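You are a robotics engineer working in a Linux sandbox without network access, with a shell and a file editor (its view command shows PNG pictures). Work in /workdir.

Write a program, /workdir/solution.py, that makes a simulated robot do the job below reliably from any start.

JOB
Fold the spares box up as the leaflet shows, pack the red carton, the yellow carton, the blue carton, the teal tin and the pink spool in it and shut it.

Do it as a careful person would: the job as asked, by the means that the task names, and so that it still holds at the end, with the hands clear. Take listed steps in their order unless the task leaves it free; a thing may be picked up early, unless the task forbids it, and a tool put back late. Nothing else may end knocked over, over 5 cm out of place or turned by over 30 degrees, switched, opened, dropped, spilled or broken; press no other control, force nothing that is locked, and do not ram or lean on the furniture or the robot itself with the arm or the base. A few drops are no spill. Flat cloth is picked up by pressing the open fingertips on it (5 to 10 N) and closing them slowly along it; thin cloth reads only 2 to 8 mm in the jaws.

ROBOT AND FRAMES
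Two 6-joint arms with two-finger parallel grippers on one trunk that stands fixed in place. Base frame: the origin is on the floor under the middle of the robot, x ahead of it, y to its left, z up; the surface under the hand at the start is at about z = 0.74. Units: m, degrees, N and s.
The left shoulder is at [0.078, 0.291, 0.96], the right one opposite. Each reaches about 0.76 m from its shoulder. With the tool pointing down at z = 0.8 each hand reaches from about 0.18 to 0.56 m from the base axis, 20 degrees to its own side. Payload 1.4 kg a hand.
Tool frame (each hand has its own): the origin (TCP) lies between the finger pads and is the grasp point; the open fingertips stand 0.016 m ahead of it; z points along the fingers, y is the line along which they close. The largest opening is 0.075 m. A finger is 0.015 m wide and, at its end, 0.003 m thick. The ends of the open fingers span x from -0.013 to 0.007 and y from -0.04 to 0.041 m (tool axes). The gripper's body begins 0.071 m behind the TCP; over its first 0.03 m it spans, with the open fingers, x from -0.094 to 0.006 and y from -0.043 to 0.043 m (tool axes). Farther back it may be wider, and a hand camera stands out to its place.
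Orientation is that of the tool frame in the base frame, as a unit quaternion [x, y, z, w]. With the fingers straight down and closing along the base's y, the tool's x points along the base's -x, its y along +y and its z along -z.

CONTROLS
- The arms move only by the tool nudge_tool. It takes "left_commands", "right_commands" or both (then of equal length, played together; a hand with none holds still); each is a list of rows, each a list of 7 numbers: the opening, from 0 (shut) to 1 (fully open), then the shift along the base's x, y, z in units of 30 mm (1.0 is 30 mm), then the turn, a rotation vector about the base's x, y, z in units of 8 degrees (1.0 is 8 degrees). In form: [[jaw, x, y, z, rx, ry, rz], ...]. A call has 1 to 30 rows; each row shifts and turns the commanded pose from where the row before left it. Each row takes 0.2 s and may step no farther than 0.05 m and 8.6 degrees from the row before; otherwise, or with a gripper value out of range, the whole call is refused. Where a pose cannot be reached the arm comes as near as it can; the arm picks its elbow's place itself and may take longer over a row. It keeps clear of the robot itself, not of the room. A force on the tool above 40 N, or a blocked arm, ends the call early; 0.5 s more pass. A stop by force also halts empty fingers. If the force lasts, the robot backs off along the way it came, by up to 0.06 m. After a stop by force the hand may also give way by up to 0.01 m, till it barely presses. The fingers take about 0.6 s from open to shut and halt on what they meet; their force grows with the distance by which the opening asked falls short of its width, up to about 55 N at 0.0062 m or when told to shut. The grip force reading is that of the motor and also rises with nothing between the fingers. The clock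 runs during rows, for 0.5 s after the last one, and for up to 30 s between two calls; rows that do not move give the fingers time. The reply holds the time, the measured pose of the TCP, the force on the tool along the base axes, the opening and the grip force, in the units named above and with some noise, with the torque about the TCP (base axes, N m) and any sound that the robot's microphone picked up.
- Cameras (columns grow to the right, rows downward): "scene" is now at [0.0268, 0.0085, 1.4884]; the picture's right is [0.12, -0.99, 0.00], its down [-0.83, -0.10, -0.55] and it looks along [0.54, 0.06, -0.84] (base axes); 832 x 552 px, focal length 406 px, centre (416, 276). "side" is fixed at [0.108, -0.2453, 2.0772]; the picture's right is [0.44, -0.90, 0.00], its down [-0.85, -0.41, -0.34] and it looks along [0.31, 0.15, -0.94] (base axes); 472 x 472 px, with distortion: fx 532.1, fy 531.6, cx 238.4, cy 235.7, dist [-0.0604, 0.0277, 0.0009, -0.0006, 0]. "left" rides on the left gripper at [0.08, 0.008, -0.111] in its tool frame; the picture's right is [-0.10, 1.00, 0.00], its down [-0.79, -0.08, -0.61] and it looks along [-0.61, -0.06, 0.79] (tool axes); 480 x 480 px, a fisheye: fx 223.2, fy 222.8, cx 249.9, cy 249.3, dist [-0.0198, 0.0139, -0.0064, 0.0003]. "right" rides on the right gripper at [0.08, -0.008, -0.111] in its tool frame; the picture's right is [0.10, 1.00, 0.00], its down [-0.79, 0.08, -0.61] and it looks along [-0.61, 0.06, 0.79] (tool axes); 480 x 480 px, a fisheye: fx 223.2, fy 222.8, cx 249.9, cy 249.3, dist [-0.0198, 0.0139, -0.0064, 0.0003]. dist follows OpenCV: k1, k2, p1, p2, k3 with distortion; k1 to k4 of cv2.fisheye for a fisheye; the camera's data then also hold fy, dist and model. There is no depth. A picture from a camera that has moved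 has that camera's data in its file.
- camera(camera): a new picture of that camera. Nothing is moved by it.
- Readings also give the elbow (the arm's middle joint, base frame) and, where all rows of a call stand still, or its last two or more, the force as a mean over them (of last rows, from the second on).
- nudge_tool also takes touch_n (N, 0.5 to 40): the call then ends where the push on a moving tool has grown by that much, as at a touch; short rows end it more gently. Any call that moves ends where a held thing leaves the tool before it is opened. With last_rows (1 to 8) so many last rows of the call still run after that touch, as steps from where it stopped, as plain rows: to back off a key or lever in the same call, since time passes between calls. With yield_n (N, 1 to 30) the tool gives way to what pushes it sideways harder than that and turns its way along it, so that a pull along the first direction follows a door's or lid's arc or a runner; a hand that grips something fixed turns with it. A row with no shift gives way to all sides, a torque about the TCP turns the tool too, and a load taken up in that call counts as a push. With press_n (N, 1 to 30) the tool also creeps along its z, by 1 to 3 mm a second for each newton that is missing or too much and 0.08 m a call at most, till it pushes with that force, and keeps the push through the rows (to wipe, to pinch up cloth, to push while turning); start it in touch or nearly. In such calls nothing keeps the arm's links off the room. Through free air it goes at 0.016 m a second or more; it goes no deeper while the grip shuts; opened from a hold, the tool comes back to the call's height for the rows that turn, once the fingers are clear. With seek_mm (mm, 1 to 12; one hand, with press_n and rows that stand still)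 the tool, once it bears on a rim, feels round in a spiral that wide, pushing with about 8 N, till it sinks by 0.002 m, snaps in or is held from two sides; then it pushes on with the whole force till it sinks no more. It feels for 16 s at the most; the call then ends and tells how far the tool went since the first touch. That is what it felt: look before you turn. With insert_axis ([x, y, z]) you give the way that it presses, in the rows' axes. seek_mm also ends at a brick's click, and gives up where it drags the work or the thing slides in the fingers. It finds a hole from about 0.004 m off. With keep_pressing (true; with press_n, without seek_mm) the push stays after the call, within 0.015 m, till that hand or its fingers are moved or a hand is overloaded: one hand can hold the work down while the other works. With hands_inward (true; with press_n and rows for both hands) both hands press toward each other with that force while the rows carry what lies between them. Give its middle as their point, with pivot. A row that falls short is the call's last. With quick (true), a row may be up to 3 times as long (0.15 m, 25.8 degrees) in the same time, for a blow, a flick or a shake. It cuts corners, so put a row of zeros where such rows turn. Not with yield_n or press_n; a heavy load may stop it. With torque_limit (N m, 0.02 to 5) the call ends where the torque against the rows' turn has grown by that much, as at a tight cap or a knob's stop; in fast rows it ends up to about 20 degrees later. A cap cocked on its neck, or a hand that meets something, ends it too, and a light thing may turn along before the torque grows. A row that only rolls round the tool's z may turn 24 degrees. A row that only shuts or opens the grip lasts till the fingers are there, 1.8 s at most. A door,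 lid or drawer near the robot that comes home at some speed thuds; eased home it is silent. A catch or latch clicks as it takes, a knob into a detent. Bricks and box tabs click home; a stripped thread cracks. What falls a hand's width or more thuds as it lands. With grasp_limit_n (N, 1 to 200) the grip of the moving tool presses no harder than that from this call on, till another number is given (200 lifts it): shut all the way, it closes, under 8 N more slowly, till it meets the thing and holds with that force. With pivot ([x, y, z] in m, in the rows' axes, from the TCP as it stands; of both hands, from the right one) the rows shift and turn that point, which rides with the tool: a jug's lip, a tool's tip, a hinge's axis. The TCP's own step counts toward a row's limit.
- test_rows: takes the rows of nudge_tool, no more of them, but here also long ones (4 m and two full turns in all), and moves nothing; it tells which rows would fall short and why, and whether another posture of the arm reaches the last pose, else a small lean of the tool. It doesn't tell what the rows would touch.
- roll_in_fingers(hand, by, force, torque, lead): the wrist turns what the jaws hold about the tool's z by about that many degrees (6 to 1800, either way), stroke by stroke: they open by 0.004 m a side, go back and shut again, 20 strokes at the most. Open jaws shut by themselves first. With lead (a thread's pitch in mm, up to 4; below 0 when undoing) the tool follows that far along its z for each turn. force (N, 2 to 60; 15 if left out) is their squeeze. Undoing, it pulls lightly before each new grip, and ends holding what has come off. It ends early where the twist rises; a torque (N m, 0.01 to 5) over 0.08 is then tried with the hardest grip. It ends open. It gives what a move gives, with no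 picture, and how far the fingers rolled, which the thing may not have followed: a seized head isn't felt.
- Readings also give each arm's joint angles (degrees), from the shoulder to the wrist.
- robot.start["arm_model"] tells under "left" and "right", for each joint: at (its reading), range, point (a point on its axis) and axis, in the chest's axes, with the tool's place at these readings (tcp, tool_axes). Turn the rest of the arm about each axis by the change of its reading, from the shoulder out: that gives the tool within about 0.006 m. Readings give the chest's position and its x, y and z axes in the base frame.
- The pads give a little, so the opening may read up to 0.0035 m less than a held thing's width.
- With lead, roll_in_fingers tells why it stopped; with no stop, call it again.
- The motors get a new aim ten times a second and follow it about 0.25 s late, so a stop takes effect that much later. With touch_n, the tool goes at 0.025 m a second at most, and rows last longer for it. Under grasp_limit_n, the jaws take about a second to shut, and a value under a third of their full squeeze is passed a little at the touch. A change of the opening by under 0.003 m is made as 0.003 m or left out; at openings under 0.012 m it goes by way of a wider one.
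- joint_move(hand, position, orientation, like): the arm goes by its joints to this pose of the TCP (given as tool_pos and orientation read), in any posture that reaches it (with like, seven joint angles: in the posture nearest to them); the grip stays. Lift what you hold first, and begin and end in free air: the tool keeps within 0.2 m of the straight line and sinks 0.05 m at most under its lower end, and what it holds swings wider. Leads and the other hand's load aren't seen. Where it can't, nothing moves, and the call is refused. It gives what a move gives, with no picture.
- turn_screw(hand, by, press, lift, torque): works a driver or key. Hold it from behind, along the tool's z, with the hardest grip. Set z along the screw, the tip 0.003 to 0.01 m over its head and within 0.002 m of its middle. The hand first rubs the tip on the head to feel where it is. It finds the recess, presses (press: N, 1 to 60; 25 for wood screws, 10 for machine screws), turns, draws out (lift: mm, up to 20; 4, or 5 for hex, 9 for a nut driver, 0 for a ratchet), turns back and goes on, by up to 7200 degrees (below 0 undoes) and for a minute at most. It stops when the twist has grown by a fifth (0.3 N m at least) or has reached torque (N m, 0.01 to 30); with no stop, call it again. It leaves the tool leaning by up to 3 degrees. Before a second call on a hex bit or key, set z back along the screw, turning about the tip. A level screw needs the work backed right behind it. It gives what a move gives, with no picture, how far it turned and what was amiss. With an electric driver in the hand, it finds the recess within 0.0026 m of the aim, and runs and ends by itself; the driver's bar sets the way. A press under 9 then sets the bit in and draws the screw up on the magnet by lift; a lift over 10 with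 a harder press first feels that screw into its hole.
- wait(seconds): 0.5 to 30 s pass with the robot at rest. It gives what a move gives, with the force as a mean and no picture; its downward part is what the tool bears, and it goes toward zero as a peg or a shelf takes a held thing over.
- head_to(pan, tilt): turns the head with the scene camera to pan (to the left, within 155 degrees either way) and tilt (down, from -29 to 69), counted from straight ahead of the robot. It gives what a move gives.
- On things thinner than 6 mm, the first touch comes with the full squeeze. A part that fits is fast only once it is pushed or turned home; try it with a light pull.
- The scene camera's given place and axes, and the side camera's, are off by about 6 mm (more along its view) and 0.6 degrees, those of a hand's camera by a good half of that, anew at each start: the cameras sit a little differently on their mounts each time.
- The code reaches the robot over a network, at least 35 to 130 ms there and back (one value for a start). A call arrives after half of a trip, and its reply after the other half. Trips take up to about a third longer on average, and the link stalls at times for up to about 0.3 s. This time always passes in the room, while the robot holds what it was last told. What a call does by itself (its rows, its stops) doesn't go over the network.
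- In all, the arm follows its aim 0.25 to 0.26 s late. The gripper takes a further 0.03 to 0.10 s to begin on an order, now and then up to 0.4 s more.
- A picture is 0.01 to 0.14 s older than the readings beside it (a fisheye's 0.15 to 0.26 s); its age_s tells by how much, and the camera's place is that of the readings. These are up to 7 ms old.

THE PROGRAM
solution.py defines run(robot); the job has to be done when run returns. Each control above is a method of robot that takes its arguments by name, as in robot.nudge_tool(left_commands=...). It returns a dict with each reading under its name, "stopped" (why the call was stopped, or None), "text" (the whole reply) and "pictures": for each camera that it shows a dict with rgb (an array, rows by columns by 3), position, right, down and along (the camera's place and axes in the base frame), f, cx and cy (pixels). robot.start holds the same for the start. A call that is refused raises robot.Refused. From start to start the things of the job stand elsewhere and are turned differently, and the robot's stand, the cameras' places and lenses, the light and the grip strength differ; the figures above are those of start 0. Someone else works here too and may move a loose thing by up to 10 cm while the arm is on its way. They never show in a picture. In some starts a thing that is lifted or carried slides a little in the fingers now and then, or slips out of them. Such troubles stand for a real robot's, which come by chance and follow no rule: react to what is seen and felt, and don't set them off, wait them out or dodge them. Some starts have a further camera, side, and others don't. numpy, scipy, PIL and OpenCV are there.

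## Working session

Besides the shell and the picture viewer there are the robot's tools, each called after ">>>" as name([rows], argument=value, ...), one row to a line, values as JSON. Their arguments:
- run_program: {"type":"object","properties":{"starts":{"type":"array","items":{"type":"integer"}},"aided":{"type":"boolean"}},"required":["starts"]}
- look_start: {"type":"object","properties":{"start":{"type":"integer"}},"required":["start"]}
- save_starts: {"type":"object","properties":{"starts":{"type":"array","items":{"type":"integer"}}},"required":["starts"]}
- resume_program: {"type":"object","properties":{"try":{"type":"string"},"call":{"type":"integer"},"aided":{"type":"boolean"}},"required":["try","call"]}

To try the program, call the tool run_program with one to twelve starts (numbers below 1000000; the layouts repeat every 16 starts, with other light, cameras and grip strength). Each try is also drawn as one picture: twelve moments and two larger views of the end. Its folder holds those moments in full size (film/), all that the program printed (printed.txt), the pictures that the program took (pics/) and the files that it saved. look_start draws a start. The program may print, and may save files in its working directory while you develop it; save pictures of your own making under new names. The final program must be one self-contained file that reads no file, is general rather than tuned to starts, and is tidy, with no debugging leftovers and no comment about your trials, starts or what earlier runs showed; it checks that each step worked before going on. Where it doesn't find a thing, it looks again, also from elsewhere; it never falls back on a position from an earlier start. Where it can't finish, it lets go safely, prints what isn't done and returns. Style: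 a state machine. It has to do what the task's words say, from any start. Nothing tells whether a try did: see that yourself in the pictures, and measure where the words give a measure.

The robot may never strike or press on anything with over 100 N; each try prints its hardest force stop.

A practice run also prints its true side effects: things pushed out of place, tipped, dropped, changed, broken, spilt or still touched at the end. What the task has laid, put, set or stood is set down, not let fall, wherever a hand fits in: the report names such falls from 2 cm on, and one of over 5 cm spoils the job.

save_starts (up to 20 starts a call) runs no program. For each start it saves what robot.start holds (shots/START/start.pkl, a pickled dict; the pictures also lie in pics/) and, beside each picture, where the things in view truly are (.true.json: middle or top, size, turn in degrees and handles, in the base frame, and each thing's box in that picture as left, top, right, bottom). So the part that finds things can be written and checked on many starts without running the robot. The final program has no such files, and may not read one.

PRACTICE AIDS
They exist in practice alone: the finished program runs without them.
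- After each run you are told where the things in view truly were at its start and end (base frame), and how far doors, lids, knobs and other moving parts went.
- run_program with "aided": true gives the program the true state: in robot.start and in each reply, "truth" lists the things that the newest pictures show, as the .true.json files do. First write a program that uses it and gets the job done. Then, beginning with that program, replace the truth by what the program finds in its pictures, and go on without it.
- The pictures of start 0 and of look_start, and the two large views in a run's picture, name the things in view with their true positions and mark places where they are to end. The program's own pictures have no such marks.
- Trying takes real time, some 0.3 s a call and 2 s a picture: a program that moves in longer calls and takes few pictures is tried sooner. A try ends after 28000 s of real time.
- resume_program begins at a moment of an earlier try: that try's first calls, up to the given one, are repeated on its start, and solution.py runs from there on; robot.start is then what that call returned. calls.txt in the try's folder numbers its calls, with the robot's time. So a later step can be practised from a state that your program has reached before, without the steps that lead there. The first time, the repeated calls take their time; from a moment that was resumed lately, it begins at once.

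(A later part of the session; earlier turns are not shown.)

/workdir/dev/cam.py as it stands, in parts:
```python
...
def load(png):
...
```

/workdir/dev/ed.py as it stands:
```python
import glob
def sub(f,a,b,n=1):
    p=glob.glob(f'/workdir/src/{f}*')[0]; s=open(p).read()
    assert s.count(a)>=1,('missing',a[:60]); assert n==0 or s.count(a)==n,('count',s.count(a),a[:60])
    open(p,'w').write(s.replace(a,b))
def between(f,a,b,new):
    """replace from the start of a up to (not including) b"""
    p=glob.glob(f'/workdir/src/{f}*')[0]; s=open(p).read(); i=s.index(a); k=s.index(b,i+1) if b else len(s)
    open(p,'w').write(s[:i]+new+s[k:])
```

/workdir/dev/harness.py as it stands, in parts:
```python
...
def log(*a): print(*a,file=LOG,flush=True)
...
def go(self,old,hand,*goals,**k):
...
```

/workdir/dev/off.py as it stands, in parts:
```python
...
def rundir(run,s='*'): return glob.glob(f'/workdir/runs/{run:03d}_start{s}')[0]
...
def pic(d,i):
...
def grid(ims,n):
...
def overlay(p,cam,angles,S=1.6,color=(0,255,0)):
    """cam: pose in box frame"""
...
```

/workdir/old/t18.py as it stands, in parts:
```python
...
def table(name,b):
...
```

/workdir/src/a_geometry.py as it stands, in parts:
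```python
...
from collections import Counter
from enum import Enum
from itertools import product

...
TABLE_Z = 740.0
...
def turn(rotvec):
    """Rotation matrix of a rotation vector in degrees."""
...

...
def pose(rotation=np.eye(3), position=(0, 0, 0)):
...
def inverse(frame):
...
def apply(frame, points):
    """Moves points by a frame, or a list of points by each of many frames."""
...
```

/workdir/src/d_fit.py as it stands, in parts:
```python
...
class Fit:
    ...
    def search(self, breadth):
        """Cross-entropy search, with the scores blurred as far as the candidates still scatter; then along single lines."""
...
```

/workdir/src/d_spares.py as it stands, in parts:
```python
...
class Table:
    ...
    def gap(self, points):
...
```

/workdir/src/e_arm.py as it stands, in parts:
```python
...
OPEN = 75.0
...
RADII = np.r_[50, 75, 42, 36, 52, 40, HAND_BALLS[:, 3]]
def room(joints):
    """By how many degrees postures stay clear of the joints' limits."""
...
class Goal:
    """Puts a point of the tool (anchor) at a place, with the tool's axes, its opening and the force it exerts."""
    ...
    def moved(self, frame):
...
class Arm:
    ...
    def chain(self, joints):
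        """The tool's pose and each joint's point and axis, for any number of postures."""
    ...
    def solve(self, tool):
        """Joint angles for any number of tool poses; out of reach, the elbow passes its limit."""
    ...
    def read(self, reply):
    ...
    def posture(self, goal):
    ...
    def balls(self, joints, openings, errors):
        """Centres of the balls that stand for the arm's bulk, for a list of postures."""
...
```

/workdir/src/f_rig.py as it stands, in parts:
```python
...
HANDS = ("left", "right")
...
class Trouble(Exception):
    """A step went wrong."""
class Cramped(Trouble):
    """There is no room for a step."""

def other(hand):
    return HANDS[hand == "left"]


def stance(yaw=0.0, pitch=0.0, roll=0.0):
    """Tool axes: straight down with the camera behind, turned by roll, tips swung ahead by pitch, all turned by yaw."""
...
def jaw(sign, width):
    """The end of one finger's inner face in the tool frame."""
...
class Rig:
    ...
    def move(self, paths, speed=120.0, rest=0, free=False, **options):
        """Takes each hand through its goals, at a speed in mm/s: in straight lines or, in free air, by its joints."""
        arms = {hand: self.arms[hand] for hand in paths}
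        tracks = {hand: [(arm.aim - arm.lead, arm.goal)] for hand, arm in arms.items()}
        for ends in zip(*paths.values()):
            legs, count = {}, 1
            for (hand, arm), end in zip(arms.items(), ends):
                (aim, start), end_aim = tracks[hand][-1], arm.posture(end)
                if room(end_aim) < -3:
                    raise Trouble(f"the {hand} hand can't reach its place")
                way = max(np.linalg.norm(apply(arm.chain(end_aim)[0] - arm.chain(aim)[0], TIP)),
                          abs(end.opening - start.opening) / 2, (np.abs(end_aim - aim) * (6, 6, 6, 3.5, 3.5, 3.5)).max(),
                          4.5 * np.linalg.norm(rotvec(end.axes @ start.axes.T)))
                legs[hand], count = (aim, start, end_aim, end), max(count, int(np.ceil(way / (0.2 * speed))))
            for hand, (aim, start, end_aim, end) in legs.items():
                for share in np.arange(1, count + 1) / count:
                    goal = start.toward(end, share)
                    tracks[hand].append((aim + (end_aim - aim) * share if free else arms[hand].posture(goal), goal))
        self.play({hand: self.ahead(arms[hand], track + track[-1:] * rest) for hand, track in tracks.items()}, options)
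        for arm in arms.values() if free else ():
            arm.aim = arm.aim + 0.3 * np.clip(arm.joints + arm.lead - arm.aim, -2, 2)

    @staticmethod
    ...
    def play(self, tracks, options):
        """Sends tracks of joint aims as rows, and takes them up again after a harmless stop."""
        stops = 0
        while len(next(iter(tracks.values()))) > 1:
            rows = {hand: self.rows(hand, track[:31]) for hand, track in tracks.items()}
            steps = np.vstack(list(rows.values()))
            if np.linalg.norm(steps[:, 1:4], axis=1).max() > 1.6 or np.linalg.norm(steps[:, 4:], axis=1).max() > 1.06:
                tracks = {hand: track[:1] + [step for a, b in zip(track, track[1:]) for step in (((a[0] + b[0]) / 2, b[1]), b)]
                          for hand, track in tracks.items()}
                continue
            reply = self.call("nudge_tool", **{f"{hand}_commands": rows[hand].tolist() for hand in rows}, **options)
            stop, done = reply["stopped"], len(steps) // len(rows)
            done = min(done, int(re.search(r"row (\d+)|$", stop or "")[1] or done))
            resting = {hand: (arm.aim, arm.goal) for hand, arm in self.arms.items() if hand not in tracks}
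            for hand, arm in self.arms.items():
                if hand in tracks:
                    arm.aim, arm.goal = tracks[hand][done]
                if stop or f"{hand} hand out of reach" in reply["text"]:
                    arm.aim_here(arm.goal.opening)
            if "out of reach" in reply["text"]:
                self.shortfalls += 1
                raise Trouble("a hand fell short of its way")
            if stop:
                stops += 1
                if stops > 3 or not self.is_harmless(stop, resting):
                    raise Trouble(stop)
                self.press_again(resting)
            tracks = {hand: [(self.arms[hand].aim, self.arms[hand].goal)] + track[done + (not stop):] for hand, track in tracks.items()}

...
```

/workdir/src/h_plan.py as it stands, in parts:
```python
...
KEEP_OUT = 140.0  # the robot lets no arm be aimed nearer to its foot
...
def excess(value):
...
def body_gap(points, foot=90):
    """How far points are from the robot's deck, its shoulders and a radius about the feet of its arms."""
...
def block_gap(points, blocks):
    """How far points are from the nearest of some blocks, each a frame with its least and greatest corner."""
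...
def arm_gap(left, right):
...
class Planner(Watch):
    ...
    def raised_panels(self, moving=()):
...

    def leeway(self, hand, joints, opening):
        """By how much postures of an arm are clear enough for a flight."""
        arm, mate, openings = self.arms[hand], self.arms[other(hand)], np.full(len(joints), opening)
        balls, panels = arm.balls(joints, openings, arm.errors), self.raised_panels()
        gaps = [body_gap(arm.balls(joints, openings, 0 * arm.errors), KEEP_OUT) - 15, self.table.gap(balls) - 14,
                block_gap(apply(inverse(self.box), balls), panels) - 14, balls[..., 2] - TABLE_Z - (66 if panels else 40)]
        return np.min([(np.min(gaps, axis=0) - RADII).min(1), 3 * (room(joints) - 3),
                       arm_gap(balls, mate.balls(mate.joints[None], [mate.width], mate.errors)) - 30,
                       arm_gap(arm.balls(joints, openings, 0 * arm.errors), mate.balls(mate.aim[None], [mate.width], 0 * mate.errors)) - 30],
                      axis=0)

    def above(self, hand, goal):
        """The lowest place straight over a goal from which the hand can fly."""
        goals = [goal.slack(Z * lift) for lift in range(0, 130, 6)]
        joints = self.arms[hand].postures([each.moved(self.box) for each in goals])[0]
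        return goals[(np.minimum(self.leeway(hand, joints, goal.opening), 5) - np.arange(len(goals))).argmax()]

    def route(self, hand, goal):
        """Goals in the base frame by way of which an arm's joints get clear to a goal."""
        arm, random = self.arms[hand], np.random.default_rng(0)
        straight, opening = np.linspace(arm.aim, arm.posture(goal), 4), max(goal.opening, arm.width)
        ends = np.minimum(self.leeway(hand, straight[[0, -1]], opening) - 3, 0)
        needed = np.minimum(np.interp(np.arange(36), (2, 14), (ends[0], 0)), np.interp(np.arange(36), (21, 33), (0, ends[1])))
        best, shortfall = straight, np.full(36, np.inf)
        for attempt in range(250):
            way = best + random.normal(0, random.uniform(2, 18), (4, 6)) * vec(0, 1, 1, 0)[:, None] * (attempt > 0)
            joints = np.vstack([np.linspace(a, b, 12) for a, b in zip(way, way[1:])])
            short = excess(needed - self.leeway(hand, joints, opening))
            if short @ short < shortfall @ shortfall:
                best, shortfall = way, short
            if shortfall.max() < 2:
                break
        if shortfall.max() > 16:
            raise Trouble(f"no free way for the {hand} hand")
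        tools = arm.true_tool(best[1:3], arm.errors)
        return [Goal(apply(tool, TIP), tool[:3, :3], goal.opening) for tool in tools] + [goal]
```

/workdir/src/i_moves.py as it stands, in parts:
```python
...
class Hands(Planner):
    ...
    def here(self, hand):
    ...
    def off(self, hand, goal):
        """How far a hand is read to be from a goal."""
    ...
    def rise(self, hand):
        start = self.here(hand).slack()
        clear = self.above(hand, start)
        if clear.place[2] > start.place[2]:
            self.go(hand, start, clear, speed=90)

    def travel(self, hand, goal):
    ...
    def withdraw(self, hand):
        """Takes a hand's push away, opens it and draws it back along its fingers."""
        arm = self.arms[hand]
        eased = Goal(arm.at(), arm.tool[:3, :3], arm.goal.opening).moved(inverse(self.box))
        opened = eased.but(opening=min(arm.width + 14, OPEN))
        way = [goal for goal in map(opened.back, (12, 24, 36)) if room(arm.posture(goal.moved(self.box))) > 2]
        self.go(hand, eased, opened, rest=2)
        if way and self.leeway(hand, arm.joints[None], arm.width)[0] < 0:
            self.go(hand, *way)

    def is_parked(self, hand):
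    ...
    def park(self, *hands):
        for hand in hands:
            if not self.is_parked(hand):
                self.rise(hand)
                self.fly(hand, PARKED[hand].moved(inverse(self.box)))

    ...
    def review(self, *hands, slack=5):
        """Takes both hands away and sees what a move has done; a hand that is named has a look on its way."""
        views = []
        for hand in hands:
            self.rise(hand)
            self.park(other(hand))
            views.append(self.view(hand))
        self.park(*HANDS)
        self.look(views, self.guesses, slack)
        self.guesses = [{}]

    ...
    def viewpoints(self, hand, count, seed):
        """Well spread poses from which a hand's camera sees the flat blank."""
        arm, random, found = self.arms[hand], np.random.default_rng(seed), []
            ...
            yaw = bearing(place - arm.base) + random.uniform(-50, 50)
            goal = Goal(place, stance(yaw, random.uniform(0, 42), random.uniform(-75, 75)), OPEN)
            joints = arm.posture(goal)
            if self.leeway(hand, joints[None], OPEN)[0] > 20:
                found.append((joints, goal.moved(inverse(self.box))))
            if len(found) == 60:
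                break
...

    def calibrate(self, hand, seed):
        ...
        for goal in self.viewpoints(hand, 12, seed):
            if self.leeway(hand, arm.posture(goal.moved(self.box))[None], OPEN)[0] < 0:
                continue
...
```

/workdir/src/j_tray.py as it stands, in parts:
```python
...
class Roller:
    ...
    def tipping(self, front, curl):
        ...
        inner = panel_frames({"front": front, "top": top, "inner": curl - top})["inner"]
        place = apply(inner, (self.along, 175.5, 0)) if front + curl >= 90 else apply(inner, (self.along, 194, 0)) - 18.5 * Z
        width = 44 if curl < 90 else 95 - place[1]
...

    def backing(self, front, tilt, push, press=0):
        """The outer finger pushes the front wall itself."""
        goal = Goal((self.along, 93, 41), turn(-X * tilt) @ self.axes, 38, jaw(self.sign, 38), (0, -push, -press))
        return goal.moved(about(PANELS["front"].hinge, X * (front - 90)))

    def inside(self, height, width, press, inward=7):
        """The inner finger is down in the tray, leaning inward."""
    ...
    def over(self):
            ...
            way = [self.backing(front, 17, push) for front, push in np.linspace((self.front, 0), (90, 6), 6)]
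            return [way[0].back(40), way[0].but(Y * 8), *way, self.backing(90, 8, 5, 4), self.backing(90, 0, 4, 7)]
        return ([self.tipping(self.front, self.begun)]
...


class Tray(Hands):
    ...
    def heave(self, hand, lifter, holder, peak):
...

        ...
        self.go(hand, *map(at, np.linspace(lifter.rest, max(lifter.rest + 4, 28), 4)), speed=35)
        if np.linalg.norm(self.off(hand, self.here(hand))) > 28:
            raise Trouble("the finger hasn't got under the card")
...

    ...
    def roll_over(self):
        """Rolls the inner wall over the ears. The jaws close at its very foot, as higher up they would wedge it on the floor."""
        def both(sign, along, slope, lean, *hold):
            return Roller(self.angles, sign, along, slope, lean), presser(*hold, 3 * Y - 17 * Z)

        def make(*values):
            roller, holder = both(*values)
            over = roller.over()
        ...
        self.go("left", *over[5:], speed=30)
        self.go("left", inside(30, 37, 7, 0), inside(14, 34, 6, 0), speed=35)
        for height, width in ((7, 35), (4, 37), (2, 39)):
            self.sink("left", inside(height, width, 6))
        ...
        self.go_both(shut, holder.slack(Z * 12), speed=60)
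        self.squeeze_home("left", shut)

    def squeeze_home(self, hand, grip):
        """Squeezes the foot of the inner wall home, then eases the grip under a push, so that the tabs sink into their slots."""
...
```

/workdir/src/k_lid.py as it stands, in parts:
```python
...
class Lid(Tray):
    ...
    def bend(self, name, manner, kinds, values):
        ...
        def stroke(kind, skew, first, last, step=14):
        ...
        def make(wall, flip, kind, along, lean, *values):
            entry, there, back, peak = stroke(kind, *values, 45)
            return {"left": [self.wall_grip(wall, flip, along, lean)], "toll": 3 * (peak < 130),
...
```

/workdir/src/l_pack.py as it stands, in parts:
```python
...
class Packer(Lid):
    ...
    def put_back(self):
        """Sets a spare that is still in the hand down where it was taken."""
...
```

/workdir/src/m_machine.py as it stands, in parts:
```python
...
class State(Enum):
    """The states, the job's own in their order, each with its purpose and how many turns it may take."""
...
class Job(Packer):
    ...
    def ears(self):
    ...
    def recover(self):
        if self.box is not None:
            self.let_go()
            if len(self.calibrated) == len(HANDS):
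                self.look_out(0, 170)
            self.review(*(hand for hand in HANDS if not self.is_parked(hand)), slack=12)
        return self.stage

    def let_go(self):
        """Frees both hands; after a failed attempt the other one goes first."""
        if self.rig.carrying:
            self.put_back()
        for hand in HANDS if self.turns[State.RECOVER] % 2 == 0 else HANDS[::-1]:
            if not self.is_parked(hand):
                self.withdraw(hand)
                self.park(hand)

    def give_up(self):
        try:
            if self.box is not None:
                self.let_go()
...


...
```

```bash
cd /workdir && cat > /tmp/e.py <<'E'
exec(open('/workdir/dev/ed.py').read())
sub('a_',"from enum import Enum\n","from contextlib import suppress\nfrom enum import Enum\n")
# rig
sub('f_','''def other(hand):''','''class Shortfall(Trouble):
    """The robot has kept an arm from meeting its body or the other arm."""


def other(hand):''')
sub('f_',"""            arm.aim = arm.aim + 0.3 * np.clip(arm.joints + arm.lead - arm.aim, -2, 2)
""","""            drift = arm.joints + arm.lead - arm.aim
            arm.aim = arm.aim + drift - 0.7 * np.clip(drift, -1.5, 1.5)
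""")
sub('f_',"""                if stop or f"{hand} hand out of reach" in reply["text"]:
""","""                if stop or f"{hand} hand out of reach" in reply["text"] and np.linalg.norm(arm.goal.force) < 2:
""")
sub('f_',"""            done = min(done, int(re.search(r"row (\\d+)|$", stop or "")[1] or done))
""","""            done = min(done, int(re.search(r"row (\\d+)|$", stop or reply["text"].partition("out of reach")[2])[1] or done))
""")
sub('f_','raise Trouble("a hand fell short','raise Shortfall("a hand fell short')
# planner
between('h_',"    def leeway(","    def above(",'''    def margins(self, hand, joints, opening):
        """By how much postures of an arm are clear enough for a flight, in each of several respects."""
        arm, mate, openings = self.arms[hand], self.arms[other(hand)], np.full(len(joints), opening)
        true, aimed, panels = arm.balls(joints, openings, arm.errors), arm.balls(joints, openings, 0 * arm.errors), self.raised_panels()
        gaps = [body_gap(aimed, KEEP_OUT) - 15, self.table.gap(true) - 14,
                block_gap(apply(inverse(self.box), true), panels) - 14, true[..., 2] - TABLE_Z - (66 if panels else 40)]
        apart = np.minimum(arm_gap(true, mate.balls(mate.joints[None], [mate.width], mate.errors)),
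                           arm_gap(aimed, mate.balls(mate.aim[None], [mate.width], 0 * mate.errors)))
        return np.array([*(gaps - RADII).min(-1), 3 * (room(joints) - 3), 2 * (apart - 30)])

    def leeway(self, hand, goal):
        """By how much a hand at a goal in the box frame is clear enough for a flight."""
        return self.margins(hand, self.arms[hand].posture(goal.moved(self.box))[None], goal.opening).min()

''')
sub('h_',"np.minimum(self.leeway(hand, joints, goal.opening), 5)","np.minimum(self.margins(hand, joints, goal.opening).min(0), 5)")
sub('h_',"""        ends = np.minimum(self.leeway(hand, straight[[0, -1]], opening) - 3, 0)
        needed = np.minimum(np.interp(np.arange(36), (2, 14), (ends[0], 0)), np.interp(np.arange(36), (21, 33), (0, ends[1])))
""","""        ends = np.minimum(self.margins(hand, straight[[0, -1]], opening) - 3, 0)
        needed = ends @ [np.interp(np.arange(36), (2, 14), (1, 0)), np.interp(np.arange(36), (21, 33), (0, 1))]
""")
sub('h_',"excess(needed - self.leeway(hand, joints, opening))","excess(needed - self.margins(hand, joints, opening)).max(0)")
sub('h_',"arm, random = self.arms[hand], np.random.default_rng(0)","arm, random = self.arms[hand], np.random.default_rng(self.rig.shortfalls)")
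# moves
sub('i_',"""            self.go(hand, start, clear, speed=90)
""","""            with suppress(Shortfall):
                self.go(hand, start, clear, speed=90)

    def headroom(self, hand):
        return self.leeway(hand, self.above(hand, self.here(hand)))
""")
sub('i_',"self.leeway(hand, arm.joints[None], arm.width)[0] < 0","self.leeway(hand, opened) < 0")
sub('i_',"""        for hand in hands:
            if not self.is_parked(hand):""","""        for hand in sorted(hands, key=self.headroom, reverse=True):
            if not self.is_parked(hand):""")
sub('i_',"""            self.park(other(hand))
""","""            if self.headroom(other(hand)) > -10:
                with suppress(Cramped, Shortfall):
                    self.park(other(hand))
""")
sub('h_','raise Trouble(f"no free way','raise Cramped(f"no free way')
sub('i_',"""            goal = Goal(place, stance(yaw, random.uniform(0, 42), random.uniform(-75, 75)), OPEN)
            joints = arm.posture(goal)
            if self.leeway(hand, joints[None], OPEN)[0] > 20:
                found.append((joints, goal.moved(inverse(self.box))))
""","""            goal = Goal(place, stance(yaw, random.uniform(0, 42), random.uniform(-75, 75)), OPEN)
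            if self.leeway(hand, goal.moved(inverse(self.box))) > 20:
                found.append((arm.posture(goal), goal.moved(inverse(self.box))))
""")
sub('i_',"self.leeway(hand, arm.posture(goal.moved(self.box))[None], OPEN)[0] < 0","self.leeway(hand, goal) < 0")
between('m_',"    def let_go(","    def give_up(",'''    def let_go(self):
        """Frees both hands as far as it can be done."""
        if self.rig.carrying:
            with suppress(Trouble):
                self.put_back()
        for hand in sorted(HANDS[::-1], key=lambda hand: self.headroom(hand) < -10):
            for move in (self.withdraw, self.park):
                with suppress(Trouble):
                    if not self.is_parked(hand):
                        move(hand)

''')
sub('m_','''        try:
            if self.box is not None:
                self.let_go()
        except Trouble as trouble:
            print(f"Trouble while {State.RECOVER.purpose}: {trouble}")
''','''        if self.box is not None:
            self.let_go()
''')
# roll-over
sub('j_',"def backing(self, front, tilt, push, press=0):","def backing(self, front, tilt, push, width=38):")
sub('j_',"38, jaw(self.sign, 38), (0, -push, -press))","width, jaw(self.sign, width), -push * Y)")
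sub('j_',"*way, self.backing(90, 8, 5, 4), self.backing(90, 0, 4, 7)]","*way, self.backing(90, 17, 5, 24)]")
sub('j_','''        """Rolls the inner wall over the ears. The jaws close at its very foot, as higher up they would wedge it on the floor."""
''','''        """Rolls the inner wall over the ears.

        A hard push close to the wall's top sets the crease there. The jaws then close at the inner wall's very foot,
        as higher up they would wedge it on the floor.
        """
''')
sub('j_','''        self.go("left", inside(30, 37, 7, 0), inside(14, 34, 6, 0), speed=35)
''','''        self.go("left", inside(50, 23, 8, 0), inside(38, 23, 18, 0), speed=35, rest=1)
        self.go("left", inside(28, 28, 7, 0), inside(14, 34, 6, 0), speed=35)
''')
sub('j_','''        place = apply(inner, (self.along, 175.5, 0)) if front + curl >= 90''','''        lever = np.interp(curl, (55, 100), (28, 18))
        place = apply(inner, (self.along, 147.5 + lever, 0)) if front + curl >= 90''')
sub('j_','''        self.squeeze_home("left", shut)''','''        self.park("right")
        self.squeeze_home("left", shut)''')
sub('j_',"if np.linalg.norm(self.off(hand, self.here(hand))) > 28:","if self.off(hand, self.here(hand)) @ lifter.out < -28:")
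sub('k_',"stroke(kind, *values, 45)","stroke(kind, *values, 24)")
E
python3 /tmp/e.py; ./sh1 81 1 front_wall 1 8 16; ./sh1 81 12 sides 1 40 | grep -A8 "^= sweep"; ./sh1 81 12 sides 4 40 | grep -A5 "^= sweep";  ./sh1 81 5 sides 7 16
```

```text
= lift_front front 0.4/0 [1 1 18 3 1 -37 53 34] at [426 -163 15]  
297 look 34 232 0.92 d[-1 0 0] err[-2 0 0] 
298 hol3 R[1 -37 11] off[0 -1 -1] F[0 1 2] w60.1 
299 hol4 R[1 -37 3] off[-4 1 3] F[-3 -4 26] w60.1 
301 hea5 L[1 201 15] off[0 0 0] F[0 0 0] w30.0 box=[427 -162 15]
303 look 35 195 0.86 d[1 0 0] err[-1 -1 0] 
304 hea7 L[1 201 6] off[1 0 1] F[1 -2 0] w30.0 
305 fee3 L[1 201 -3] off[0 -1 5] F[0 1 4] w30.0 
= sweep_side near side 2.9/0 [right -1 0 15 -16 -14 30 -42 44] at [456 -245 -15]  moved
85 look 6 291 0.93 d[0 0 0] err[1 3 -1] 
86 hol3 L[36 64 11] off[0 -2 1] F[5 -3 0] w59.0 
! 88 ['stopped in row 14 (left hand): the arm was blocked (hand on something outside)']
88 hol4 L[36 64 3] off[8 -9 17] F[-6 3 2] w59.0 box=[454 -248 -14]
# TROUBLE stopped in row 14 (left hand): the arm was blocked (hand on something outside) play<move<go<go<hold_down<heave<sweep_side
= sweep_side near side 2.7/0 [right -1 13 13 -13 -16 26 -52 44] at [476 -236 -11]  moved
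152 look 16 312 0.93 d[0 0 0] err[1 2 0] 
153 hol3 L[34 74 11] off[-5 2 -3] F[2 -1 1] w59.0 box=[475 -239 -11]
155 hol4 L[34 74 3] off[-14 2 -14] F[0 1 24] w59.0 box=[477 -241 -11]
157 hea5 R[-155 23 20] off[1 0 -1] F[0 0 1] w45.0 
159 look 17 174 0.89 d[2 -2 0] err[1 3 0] 
@ 189 sides t=416
= pinch far side 0.0/0 [-1 0 0] at [437 -280 -7]  
191 pin19 R[86 0 16] off[-6 -1 -5] F[-1 -1 3] w69.9 
193 look 18 146 0.83 d[3 0 1] err[-8 -8 -1] 
197 pin22 R[91 0 3] off[4 -2 -2] F[-4 -1 25] w56.4 box=[453 -270 -7]
198 pin23 R[91 0 3] off[4 -2 -4] F[-1 -2 25] w50.0 
199 pin26 R[91 0 3] off[-1 -3 -9] F[5 -1 22] w43.2 Sf=3
200 pin30 R[91 0 3] off[7 -3 -4] F[0 0 17] w74.2 box=[451 -269 -7]
201 pin31 R[91 0 73] off[-9 0 -12] F[0 0 0] w74.5 box=[450 -269 -7]
# 204 look 19 194 0.78 d[-2 3 -1] err[-12 -8 0] Sf 4(3)
```

```bash
cd /workdir && python3 - <<'E'
import glob,pickle,re,numpy as np
ok=[]
for d in sorted(glob.glob('runs/081_*'))+sorted(glob.glob('runs/077_*')):
    hd={int(m) for m in re.findall(r'(\d+) hold_down\+4',open(d+'/log.txt').read())}
    for n,c,kw,rep in pickle.load(open(d+'/calls.pkl','rb')):
        if c!='nudge_tool': continue
        h='left' if 'left_commands' in kw else 'right'; R=np.array(kw[h+'_commands'])
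        if n+1 in hd and len(R)==30: prev=R; continue
        if n in hd or 'blocked' in rep['text']:
            k=int(re.search(r'row (\d+)',rep['stopped'])[1]) if rep['stopped'] else len(R)
            S=R[:k].sum(0)+(prev.sum(0) if prev is not None else 0)
            v=(round(np.linalg.norm(S[1:4])*30),round(np.linalg.norm(S[4:])*8))
            if rep['stopped']: print(d[5:],n,k,len(R),prev is not None,v,np.round(rep[h+'_joint angles']))
            else: ok.append(v)
        prev=None
print(sorted(ok)[-14:],np.median(ok,axis=0))
E
grep "cal \|look" runs/081_start5/log.txt | sed 's/^ *//;s/ look [0-9]*//;s/ [0-9]*s$//' | cut -c1-140 | head -22
```

```text
081_start12 88 14 14 True (246, 40) [46. 77.  0. 38. 18. 82. -8.]
081_start12 117 13 13 True (243, 39) [ 46.  80.   0.  33.  24.  77. -12.]
081_start12 131 14 14 True (244, 39) [45. 82.  0. 29. 26. 78. -8.]
077_start5 109 14 14 True (248, 40) [ 47.  78.   0.  36.  18.  78. -14.]
[(195, 32), (197, 29), (200, 33), (200, 33), (207, 35), (222, 36), (231, 36), (232, 38), (234, 38), (237, 39), (238, 39), (240, 39), (241, 39), (243, 39)] [99. 16.]
# 29 cal left True (12, np.float64(0.86)) [-0.8  0.2  0.8  0.1 -0.5 -2.5 -0.2  0.2  0.1  1.7  2.4 -0.4  0.3 -0.2 -0.2 -0.8  0.8  2.2]
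30 188 0.97 d[0 0 0] err[-12 -8 -1] 
# 55 cal right True (12, np.float64(0.8)) [-0.6  0.4  1.4  3.5  0.2 -0.   0.2 -0.1  0.1  1.   1.4  2.7  0.4 -0.8  0.1 11.8 -1.4  6.2]
56 188 0.96 d[0 0 0] err[-12 -8 -1] 
60 155 0.91 d[0 0 0] err[-12 -8 0] 
# 72 275 0.93 d[1 0 0] err[-12 -8 -1] Sn 7(7)
75 246 0.90 d[1 0 0] err[-11 -8 -1] 
82 167 0.88 d[0 0 0] err[-13 -8 -1] 
# 103 257 0.90 d[0 1 0] err[-12 -8 -1] Sn 81(91) FEn -41(-41) BEn -41(-41)
106 226 0.90 d[0 0 0] err[-11 -8 -1] 
113 138 0.84 d[0 0 0] err[-13 -7 -1] 
# 128 258 0.92 d[0 0 0] err[-12 -8 -1] Sn 94(95) FEn -44(-44) BEn -41(-44)
132 129 0.71 d[0 0 0] err[-12 -8 -1] 
# 141 185 0.75 d[-4 0 0] err[-12 -8 -1] Sf 4(0)
145 159 0.85 d[5 0 0] err[-8 -9 0] 
plan  look_out 0.1/0 [-46 25 -5 173 132] at [442 -283 -5] 
# 159 271 0.90 d[-10 0 0] err[-11 -8 -1] Sf 7(4)
163 133 0.83 d[3 0 0] err[-9 -8 -1] 
# 174 237 0.92 d[-1 0 0] err[-11 -8 -1] Sf 3(3)
178 158 0.89 d[3 0 0] err[-8 -8 -1] 
# 189 234 0.91 d[0 3 -1] err[-11 -8 -1] Sf 4(3)
193 146 0.83 d[3 0 1] err[-8 -8 -1] 
```

```bash
cd /workdir && python3 - <<'E'
import glob,re
for d in sorted(glob.glob('runs/081_*')):
    cur=None
    for l in open(d+'/log.txt'):
        if l.startswith('= pinch'): cur=[d[14:],l.split()[2][0],re.search(r'\[.*\] at \[.*?\]',l)[0]]; ws=[]
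        elif cur and (m:=re.search(r'pinch\+(19|22|31) .*?(off\[.*?\])',l)): cur.append(m[2][3:])
        elif cur and (m:=re.search(r'pinch\+(23|26) .*?w([\d.]+) g(\d+)',l)): ws.append('%.0f/%s'%(float(m[2]),m[3]))
        elif cur and l.startswith('#'):
            m=re.search(r' (-?\d+)\((\S+)\)',l)
            if cur[1]!='i' and (not m or m[2]=='nan' or int(m[2])<6 or cur[1]=='f'): print(*cur,*ws,m[0] if m else 'X')
            cur=None
E
```

```text
1 f [1 1 0] at [383 -191 1] [0 0 1] [4 4 -1] [2 0 1] 51/13 50/11 50/10 48/9 40/0  87(85)
10 f [1 0 0] at [391 -109 -14] [0 0 1] [3 2 -2] [1 0 1] 54/13 54/11 54/10 52/10 44/0  7(8)
10 n [-1 16 9] at [391 -110 -14] [1 0 0] X
10 n [-1 16 9] at [391 -110 -14] [0 1 -1] X
11 f [-1 8 1] at [450 -165 2] [1 0 0] [3 -6 -4] [0 1 -1] 55/9 54/13 54/11 47/0  7(4)
12 f [1 2 0] at [434 -244 -24] [0 0 2] [3 -1 -3] [2 1 1] 52/13 52/12 52/10 52/8 50/8  88(89)
14 f [1 0 0] at [344 -233 -2] [1 0 0] [3 1 -1] [0 -1 0] 53/11 53/10 52/8 52/10 43/0  10(8)
15 f [-1 0 0] at [427 -251 -11] [0 -1 0] [3 -2 -3] [-1 0 0] 52/16 52/13 52/11 51/10 43/0  8(7)
3 f [1 0 0] at [397 -147 -14] [0 1 0] [3 2 -2] [0 -1 -1] 53/14 52/13 52/11 52/9 50/9  8(9)
4 f [1 1 0] at [402 -167 2] [-1 -1 -1] [3 1 -3] [-1 0 -1] 52/13 52/12 51/10 50/9 41/0  88(87)
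5 f [-1 0 0] at [442 -282 -6] [1 0 0] [3 -2 0] [1 -1 -2] 50/0 43/0  4(0)
5 f [-1 0 0] at [438 -282 -6] [1 -1 -1] [4 -3 -2] 54/14 54/12 53/10 50/0 X
5 f [1 0 0] at [433 -282 -6] [-9 -1 -10] [2 1 -6] [-12 -4 -16] 49/1 42/0  3(3)
5 f [-1 0 0] at [434 -282 -6] [-8 0 -4] [2 -2 -3] [-9 -1 -10] 50/0 43/0  4(3)
5 f [-1 0 0] at [437 -280 -7] [-6 -1 -5] [4 -2 -2] [-9 0 -12] 50/0 43/0  4(3)
5 f [-1 0 0] at [438 -277 -7] [-6 1 -4] [0 -1 -1] [-7 0 -10] 50/0 44/0  4(3)
5 f [-1 0 0] at [441 -274 -8] [-4 1 -3] [1 0 -1] [-6 0 -7] 50/0 43/0  4(3)
5 f [-1 0 0] at [439 -274 -9] [-3 0 -1] [1 -2 -1] [-4 0 -2] 50/0 43/0  4(3)
5 f [-1 0 0] at [435 -273 -9] [-2 0 -1] [3 -1 -4] [-12 -3 -10] 55/9 53/12 53/10 46/6 38/0  6(5)
5 f [1 0 0] at [363 -214 -10] [-6 -2 -11] [1 2 -6] [-6 -1 -11] 56/11 55/9 55/17 54/10 48/6  5(8)
6 f [-1 2 0] at [409 -130 5] [0 1 0] [0 -3 -3] [-1 0 -1] 52/8 52/16 51/13 51/11 43/0  89(86)
8 f [-1 0 0] at [437 -169 -4] [-2 1 -2] [3 0 -5] [0 -3 -2] 52/8 52/15 51/13 51/11 51/8  89(86)
9 f [-1 1 0] at [413 -169 0] [-1 1 0] [3 -1 -2] [-1 0 0] 51/10 51/16 50/13 50/11 49/8  89(86)
```

```bash
cd /workdir && grep -B1 "TROUBLE the box doesn" runs/081_start10/log.txt | grep " look " | cut -c1-100; grep -A3 "^= pinch near" runs/081_start10/log.txt | tail -3 | cut -c1-100; python3 - <<'E'
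exec(open('/workdir/dev/off.py').read())
d=rundir(81,10); j=load(d,0); D=[]
P={h:a.chain(a.aim)[0] for h,a in j.arms.items()}
for n,c,kw,rep in pickle.load(open(d+'/calls.pkl','rb')):
    if c!='nudge_tool': continue
    if rep['stopped']: break
    for h in HANDS:
        R=np.array(kw.get(h+'_commands',[]))
        for r in R: P[h]=pose(turn(8*r[4:])@P[h][:3,:3],P[h][:3,3]+30*r[1:4])
        if len(R)>8 and kw.get('grasp_limit_n',200 if n<55 else 0)==200 and np.abs(R[:,1:4].sum(0)).max()>3:
            a=j.arms[h]; a.read(rep); D.append(a.joints-a.solve(P[h]))
np.set_printoptions(precision=2); D=np.abs(D); print(len(D),np.median(D,0),np.percentile(D,90,axis=0))
L=pickle.load(open(d+'/looks.pkl','rb'))
k=int(re.findall(r'look (\d+) [^\n]*\n# TROUBLE the box doesn',open(d+'/log.txt').read())[0]); L=L[k]
ims=[overlay(pic(d,i),inverse(L['box'])@c,L['angles'],.8) for i,c in L['views']]
d=rundir(81,14); txt=open(d+'/log.txt').read(); H=re.findall(r'spare (\d+) hand red carton ([^\n]*)',txt); print(H)
ims+=[cv2.resize(overlay(pic(d,int(H[i][0])),np.eye(4),None,.8),ims[0].shape[1::-1]) for i in (0,1,3,8)]
grid(ims,3)
E
```

```text
    106 look 7 114 0.52 d[0 0 0] err[3 2 0]  5s
# TROUBLE the box doesn't look as it should look<look<confirm<pinch<start_side
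    118 look 9 114 0.47 d[0 0 0] err[3 2 0]  5s
# TROUBLE the box doesn't look as it should look<look<confirm<pinch<start_side
    128 pinch+19 R[-86 9 14] off[0 -1 -1] F[0 0 0] w68.9 g0 
    130 look 11 114 0.58 d[0 -1 0] err[2 2 0]  5s
    131 settle+4 R[-86 9 14] off[-1 -3 -3] F[0 0 -1] w68.9 g0 
71 [0.16 0.24 0.26 0.25 0.13 0.15] [0.39 0.57 0.73 0.69 0.27 0.43]
[('193', '[-243 122] 0.41 h22 err[-3 13 0]'), ('207', 'None '), ('217', '[-79 43] 0.43 h44 err[-8 -3 9]'), ('227', '[-69 29] 0.84 h44 err[2 -1 -1]'), ('233', '[-78 30] 0.61 h44 err[-7 1 8]'), ('239', '[-82 29] 0.71 h44 err[-8 1 0]'), ('245', '[-85 29] 0.24 h44 err[-9 1 -8]'), ('251', '[-85 29] 0.21 h44 err[-9 2 -7]'), ('257', 'None '), ('263', 'None '), ('269', '[-113 27] 0.22 h22 err[-36 0 84]'), ('275', '[-78 31] 0.91 h44 err[-1 4 -3]')]
```

View /tmp/a.png

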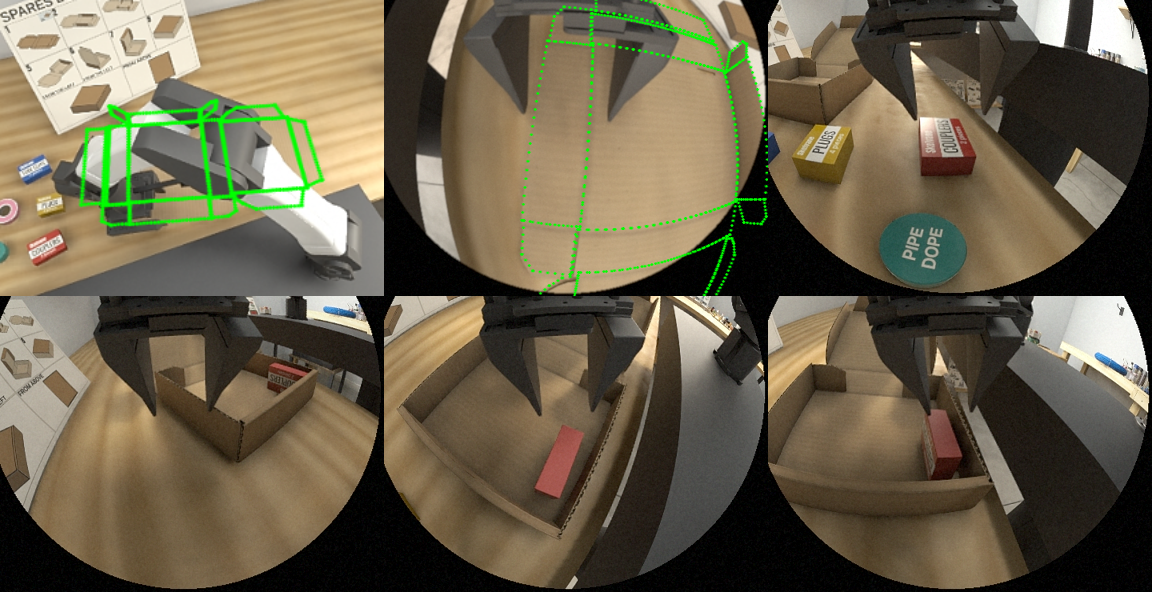

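```bash
cd /workdir && ./sh1 81 14 pack 1 20 6 | cut -c1-120; cat src/d_spares.py | sed -n '1,16p;25,98p'; grep -n "def \|^class" src/d_fit.py
```

```text
spare 190  pink spool [-143 251] 0.57 h16 err[-1 1 0]
= pack_spare red carton 10.3/2 [180 32 13 13 0 20] at [428 -104 -15] {'lbody': 2} 
647 look 83 210 0.97 d[0 0 0] err[-4 0 0] 
648 pac8 L[-242 109 46] off[0 0 0] F[-1 1 0] w56.4 BW=30 BEf=85
spare 193 hand red carton [-243 122] 0.41 h22 err[-3 13 0]
652 pac12 L[-241 121 10] off[-1 0 -1] F[-1 1 0] w56.4 
653 pac13 L[-241 121 10] off[-2 1 -1] F[0 0 -1] w47.1 g11 
654 pac16 L[0 33 72] off[-22 2 -5] F[-6 0 0] w45.5 g8 BW=24 Sn=91 box=[528 -150 -9]
658 pac19 L[35 40 11] off[-8 -14 45] F[-5 2 11] w43.7 g10 FW=90 box=[534 -162 -7]
659 pac22 L[35 40 11] off[-6 -11 17] F[-1 -1 3] w52.0 g1 BW=22 IW=89 WT=90 FW=89
660 pac23 L[35 40 76] off[-1 -3 0] F[2 -1 0] w51.7 box=[533 -161 -8]
663 look 84 206 0.92 d[114 -29 7] err[-3 -1 -1] 
# ---------------------------------------------------------------- the spares and the table

class Spare:
    """A thing to be packed: its size, its hue as against the wood's, and its slot on the box's floor."""

    def __init__(self, size, hue, slot):
        self.size, self.hue, self.slot = vec(*size), vec(*hue), vec(*slot, CARD)
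        self.round = size[0] == size[1]

    def corners(self, size):
        """Corners in its own frame, whose origin is the middle of its foot and whose x runs along it."""
        around = np.arange(0, 360, 15) if self.round else np.arange(45, 360, 90)
        ring = np.c_[cos(around), sin(around)] / cos(around[0]) * size[:2] / 2
        return np.array([(*point, z) for point in ring for z in (0, size[2])])




class Sighting:
    """Where a spare lies, its size as it lies, and how well it matched the picture (0 to 1)."""

    def __init__(self, frame, size, match=1.0):
        self.frame, self.size, self.match = frame, size, match


def wood_hue(tones):
    warm = tones[:, 1] + tones[:, 2]
    return np.median(tones[warm > np.percentile(warm, 88) - 0.25], axis=0)[1:]


def find_spare(name, picture, camera, around, radius):
    """Matches a spare's outline and label to the largest patch of its colour near a place; None if nothing matches."""
    spare, eye = SPARES[name], camera[:3, 3]
    length, width, height = spare.size
    level = TABLE_Z + height
    tones, known = top_view(picture, camera, level, np.asarray(around)[:2] - radius, [radius] * 2, 2)
    if known.mean() < 0.2:
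        return None
    hues = wood_hue(tones[known]) + [spare.hue, 0 * GREY, GREY, *(other.hue for other in SPARES.values())]

    def kinds(view):
        return np.linalg.norm(view[..., None, 1:] - hues, axis=-1).argmin(-1)
    density = ndimage.gaussian_filter(1.0 * known * (kinds(tones) == 0), 9, mode="constant")
    centre = np.asarray(around)[:2] - radius + 2 * np.array(np.unravel_index(density.argmax(), density.shape))
    kind = kinds(top_view(picture, camera, level, centre - 100, (201, 201), 1)[0])
    body, label = (np.float32(np.take(worth, kind, mode="clip")) for worth in ((1, -0.4, 0, 0), (0.3, -0.3, 0.8, 0.4)))

    def stencil(size, yaw, corners):
        rays = apply(pose(turn(Z * yaw), (*centre, TABLE_Z)), spare.corners(size)[corners]) - eye
        outline = (eye + rays * (level - eye[2]) / np.minimum(rays[:, 2:], -1))[:, :2] - centre + 75
        return cv2.fillConvexPoly(np.zeros((151, 151), np.float32), cv2.convexHull(np.int32(16 * outline[:, ::-1])), 1, shift=4)
    found = []
    for size in [spare.size] + [vec(length, height, width), vec(width, height, length)] * (not spare.round):
        for yaw in [0] if spare.round else range(0, 180, 3):
            whole, lying = stencil(size, yaw, slice(None)), size[2] == height
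            band = stencil(size * (1, 0.4, 1), yaw, slice(1, None, 2)) * np.float32(lying and not spare.round)
            score = cv2.matchTemplate(body, whole - band, cv2.TM_CCORR) + cv2.matchTemplate(label, band, cv2.TM_CCORR)
            shift = np.array(np.unravel_index(cv2.GaussianBlur(score, (0, 0), 1.5).argmax(), score.shape)) - 25
            frame = pose(turn(Z * yaw), (*(centre + shift), TABLE_Z))
            found.append((score.max() * (1 if lying else 0.85), Sighting(frame, size, score.max() / whole.sum())))
    best = max(found, key=lambda pair: pair[0])[1]
    return best if best.match > 0.2 else None


class Table:
    """The part of the table that the box may use, and how far each place is from the leaflet, which leans back."""
    ORIGIN, PITCH, SIZE, LEAN = vec(40, -800), 4.0, (236, 340), 25

    def __init__(self, picture, camera, box):
        tones, known = top_view(picture, camera, TABLE_Z, self.ORIGIN, self.SIZE, self.PITCH)
        places = self.ORIGIN + self.PITCH * np.dstack(np.indices(self.SIZE))
        ahead, aside = np.moveaxis(places - box[:2, 3], -1, 0)
        warm = cv2.GaussianBlur(tones[..., 1] + tones[..., 2], (0, 0), 1)
        strange = warm < wood_hue(tones[known & (np.abs(ahead) < 180) & (np.abs(aside) < 350)]).sum() + 0.55 * GREY.sum()
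        strange = ndimage.binary_opening(strange & known, np.ones((3, 3)))
        self.edge = np.median(np.where(strange & (ahead < 0), places[..., 0], self.ORIGIN[0]).max(0)[np.abs(aside[0]) < 150])
        off_table = (strange[np.abs(ahead[:, 0]) < 150].mean(0) > 0.7) & (aside[0] > 250)
        self.right, self.left = box[1, 3] - 170, places[0, off_table, 1].min(initial=places[0, -1, 1])
        labels, _ = ndimage.label(strange & (ahead > 120) & (np.abs(aside) < 340))
        standing = (labels > 0) & (np.bincount(labels.ravel())[labels] * self.PITCH ** 2 > 12000)
        standing[-1] = True
        self.distance = self.PITCH * (ndimage.distance_transform_edt(~standing) - ndimage.distance_transform_edt(standing))
        self.distance = ndimage.gaussian_filter(self.distance, 1.5)

    def gap(self, points):
        cells = np.moveaxis((points[..., :2] - self.ORIGIN) / self.PITCH, -1, 0)
        level = ndimage.map_coordinates(self.distance, cells, order=1, mode="nearest")
        return level * cos(self.LEAN) + (points[..., 2] - TABLE_Z) * sin(self.LEAN)


3:class Strokes:
6:    def __init__(self):
17:    def placed(self, angles, index):
27:class Evidence:
33:    def __init__(self, picture, camera, angles, reach, panels):
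37:        def show(points):
59:    def rate(self, tones, shown):
76:    def shifts(self, camera, angles):
82:def likelihood(values, cover, freedom=5):
88:class Fit:
95:    def __init__(self, pictures, model, spread, panels=NAMES, passes=((45, 1.0), (20, 0.4), (5, 0))):
110:    def linearise(self, reach):
122:    def search(self, breadth):
131:        def ranked(tries, scores):
144:    def polish(self):
168:def top_view(picture, camera, height, origin, size, pitch):
176:def find_blank(picture):
```

```bash
cd /workdir && sed -n 27,166p src/d_fit.py | cut -c1-175; sed -n '/def sample/,/^$/p' src/c_picture.py; grep -n "valid\|usable" src/c_picture.py | cut -c1-170
```

```text
class Evidence:
    """For each visible stroke and each offset across it, how much the picture there looks as the stroke should."""
    STEP, BLUR = 0.5, 0.9
    WINDOW = np.arange(-6.25, 6.3, STEP)
    GRAIN, DRIFT = (0.012, 0.007), (0.013, 0.005)  # noise of a profile's steps in either tone: each alone, and together

    def __init__(self, picture, camera, angles, reach, panels):
        self.picture = picture
        eye, view = camera[:3, 3], inverse(camera)

        def show(points):
            return picture.pixels(apply(view, points))
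        index = np.flatnonzero(np.isin(STROKES.panel, [NAMES.index(name) for name in panels]))
        middle, half = STROKES.placed(angles, index)
        solid, along = Solid(angles), show(middle + half) - show(middle - half)
        aside = unit(np.cross(half, middle - eye))
        depths = solid.cast(eye, unit(np.vstack([middle + 2.5 * aside, middle - 2.5 * aside]) - eye))[0].reshape(2, -1)
        keep = depths.max(0) > np.linalg.norm(middle - eye, axis=1) - 9
        keep &= picture.shows(show(middle)) & (np.linalg.norm(along, axis=1) > 3)
        self.index, self.offsets = index[keep], np.arange(-reach, reach + 0.1, self.STEP)
        middle, half, aside = middle[keep], half[keep], aside[keep]
        self.centre, self.across = show(middle), unit(along[keep, ::-1] * [1, -1])
        self.scores = self.clear = np.zeros((0, len(self.offsets)), bool)
        if keep.any():
            aside /= ((show(middle + aside) - self.centre) * self.across).sum(1)[:, None]
            rays = unit(middle[:, None] + aside[:, None] * self.WINDOW[:, None] - eye)
            self.features = solid.cast(eye, rays.reshape(-1, 3))[1].reshape(*rays.shape[:2], -1)
            line = show(middle[:, None] + half[:, None] * np.linspace(-0.9, 0.9, 12)[:, None])
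            span = np.arange(self.WINDOW[0] - reach, self.WINDOW[-1] + reach + 0.1, self.STEP)
            grid = line[:, :, None] + self.across[:, None, None] * span[:, None]
            self.rate(picture.sample(grid), picture.shows(grid))

    def rate(self, tones, shown):
        """Scores the odds that a profile's steps come from the expected surfaces rather than from plain card or table."""
        warm = tones[..., 1] + tones[..., 2]
        brown = shown & (np.abs(warm - np.percentile(warm[:, :, warm.shape[2] // 2], 65)) < 0.35)
        self.clear = sliding_window_view(brown.mean(1), len(self.WINDOW), axis=1)[..., 4:-4].min(2) > 0.7
        self.steps = np.diff(sliding_window_view(tones.mean(1), len(self.WINDOW), axis=1)[..., 2:-2:2])
        basis = np.diff(ndimage.gaussian_filter1d(self.features, self.BLUR / self.STEP, axis=1, mode="nearest")[:, 2:-2:2], axis=1)
        count, odds = basis.shape[1], 0
        apart = np.subtract.outer(np.arange(count), np.arange(count))
        for tone in (0, 1):
            mean, spread = Solid.LOOKS.T[2 * tone:2 * tone + 2]
            plain = self.GRAIN[tone] ** 2 * np.eye(count) + self.DRIFT[tone] ** 2 * np.exp(-(apart / 4) ** 2)
            expected = basis @ mean
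            cover = plain + (basis * spread ** 2) @ basis.swapaxes(1, 2) + np.eye(count) * (0.5 * expected[:, None]) ** 2
            odds += likelihood(self.steps[:, :, tone] - expected[:, None], cover) - likelihood(self.steps[:, :, tone], plain[None])
        self.scores = np.tanh(np.logaddexp(odds, -1.5) / 10) * self.clear

    def shifts(self, camera, angles):
        """How far across themselves the strokes move in the picture with another pose."""
        middle = STROKES.placed(angles, self.index)[0]
        return ((self.picture.pixels(apply(inverse(camera), middle)) - self.centre) * self.across).sum(1)


def likelihood(values, cover, freedom=5):
    """Log density of a heavy-tailed distribution, but for a constant."""
    square = ((values @ np.linalg.inv(cover)) * values).sum(-1)
    return -0.5 * (np.linalg.slogdet(cover)[1][:, None] + (freedom + values.shape[-1]) * np.log1p(square / freedom))


class Fit:
    """Finds the parameters at which the blank's lines best lie on those of some pictures.

    model(x) gives the cameras' poses in the box frame and the crease angles; spread is how far
    each parameter is expected to lie from zero.
    """

    def __init__(self, pictures, model, spread, panels=NAMES, passes=((45, 1.0), (20, 0.4), (5, 0))):
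        self.pictures, self.model, self.spread, self.panels = pictures, model, np.asarray(spread, float), panels
        self.x = np.zeros(len(spread))
        self.random = np.random.default_rng(0)
        self.matched, self.share, self.merit, self.error = 0, 0.0, -np.inf, self.spread
        self.seen = dict.fromkeys(NAMES, (0, 0))
        for reach, breadth in passes:
            if not self.linearise(reach):
                break
            if breadth:
                self.search(breadth)
            else:
                self.polish()
        self.cameras, self.angles = model(self.x)

    def linearise(self, reach):
        cameras, angles = self.model(self.x)
        self.evidence = [Evidence(p, c, angles, reach, self.panels) for p, c in zip(self.pictures, cameras)]
        self.scores = np.vstack([e.scores for e in self.evidence])
        self.offsets = self.evidence[0].offsets
        columns = []
        for step in np.diag(self.spread * 0.01):
            cameras, angles = self.model(self.x + step)
            columns.append(np.concatenate([e.shifts(c, angles) for e, c in zip(self.evidence, cameras)]) / 0.01)
        self.slopes = np.array(columns).T
        return len(self.scores) >= 3

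    def search(self, breadth):
        """Cross-entropy search, with the scores blurred as far as the candidates still scatter; then along single lines."""
        now = self.x / self.spread
        mean, cover = np.zeros(len(now)), np.eye(len(now)) * breadth ** 2
        rows = np.arange(len(self.scores))
        widths = vec(0.7, 1.5, 3, 6)
        blurred = np.array([ndimage.gaussian_filter1d(ndimage.maximum_filter1d(
            self.scores, 1 + 2 * int(w), axis=1), w / Evidence.STEP * 0.6, axis=1) for w in widths])

        def ranked(tries, scores):
            columns = np.clip((tries @ self.slopes.T - self.offsets[0]) / Evidence.STEP + 0.5, 0, len(self.offsets) - 1)
            return tries[np.argsort(0.25 * ((tries + now) ** 2).sum(1) - scores[rows, columns.astype(int)].sum(1))]
        for _ in range(14 * (len(now) > 1)):
            tries = self.random.multivariate_normal(mean, cover, 1200, method="cholesky")
            level = np.abs(np.log((tries[:99] @ self.slopes.T).std(0)[:, None] * 0.35 / widths + 1e-9)).argmin(1)
            best = ranked(tries, blurred[level, rows])[:60]
            mean, cover = best.mean(0), 0.75 * np.cov(best.T) + 0.25 * cover
        loose = np.linalg.inv(self.slopes.T @ self.slopes + np.eye(len(now)))
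        for line in [*np.eye(len(now)), *unit(loose), *np.eye(len(now))]:
            mean = ranked(mean + np.linspace(-3, 3, 101)[:, None] * line, blurred[0])[0]
        self.x = (now + mean) * self.spread

    def polish(self):
        """Robust least squares on the nearest peaks."""
        now, step = self.x / self.spread, np.zeros(len(self.x))
        scores = np.maximum(self.scores, 1e-3)
        for width in (2.0, 1.5, 1.0, 1.0):
            shifts = self.slopes @ step
            top = (scores * np.exp(-0.5 * ((self.offsets - shifts[:, None]) / (2 * width)) ** 2)).argmax(1)
            near = scores * (np.abs(self.offsets - self.offsets[top, None]) < 1.6)
            peaks, strength = near ** 6 @ self.offsets / (near ** 6).sum(1), near.max(1)
            weight = strength / (1 + ((peaks - shifts) / width) ** 2) ** 2
            normal = (self.slopes.T * weight) @ self.slopes / 0.7 ** 2 + np.eye(len(now))
            step = np.linalg.solve(normal, self.slopes.T @ (weight * peaks) / 0.7 ** 2 - now)
        self.x = (now + step) * self.spread
        self.error = np.sqrt(np.diag(np.linalg.inv(normal))) * self.spread
        self.misses = peaks - self.slopes @ step
        self.hits = (np.abs(self.misses) < 1.5) & (strength > 0.15)
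        clear = np.concatenate([e.clear[:, len(self.offsets) // 2] for e in self.evidence]) | self.hits
        panel = np.concatenate([STROKES.panel[e.index] for e in self.evidence])
        self.matched, self.share = int(self.hits.sum()), self.hits.sum() / max(1, clear.sum())
        found = np.where(np.abs(self.offsets - (self.slopes @ step)[:, None]) < 0.8, self.scores, -0.2).max(1)
        self.merit = (found - 0.2 * clear).sum() - 0.1 * ((now + step) ** 2).sum()
        self.seen = {name: (int(self.hits[panel == i].sum()), int(clear[panel == i].sum())) for i, name in enumerate(NAMES)}

    def sample(self, pixels, image=None):
        grid = pixels.astype(np.float32).reshape(pixels.shape[0], -1, 2)
        values = cv2.remap(self.tones if image is None else image, grid, None, cv2.INTER_LINEAR)
        return values.reshape(pixels.shape[:-1] + values.shape[2:])
```

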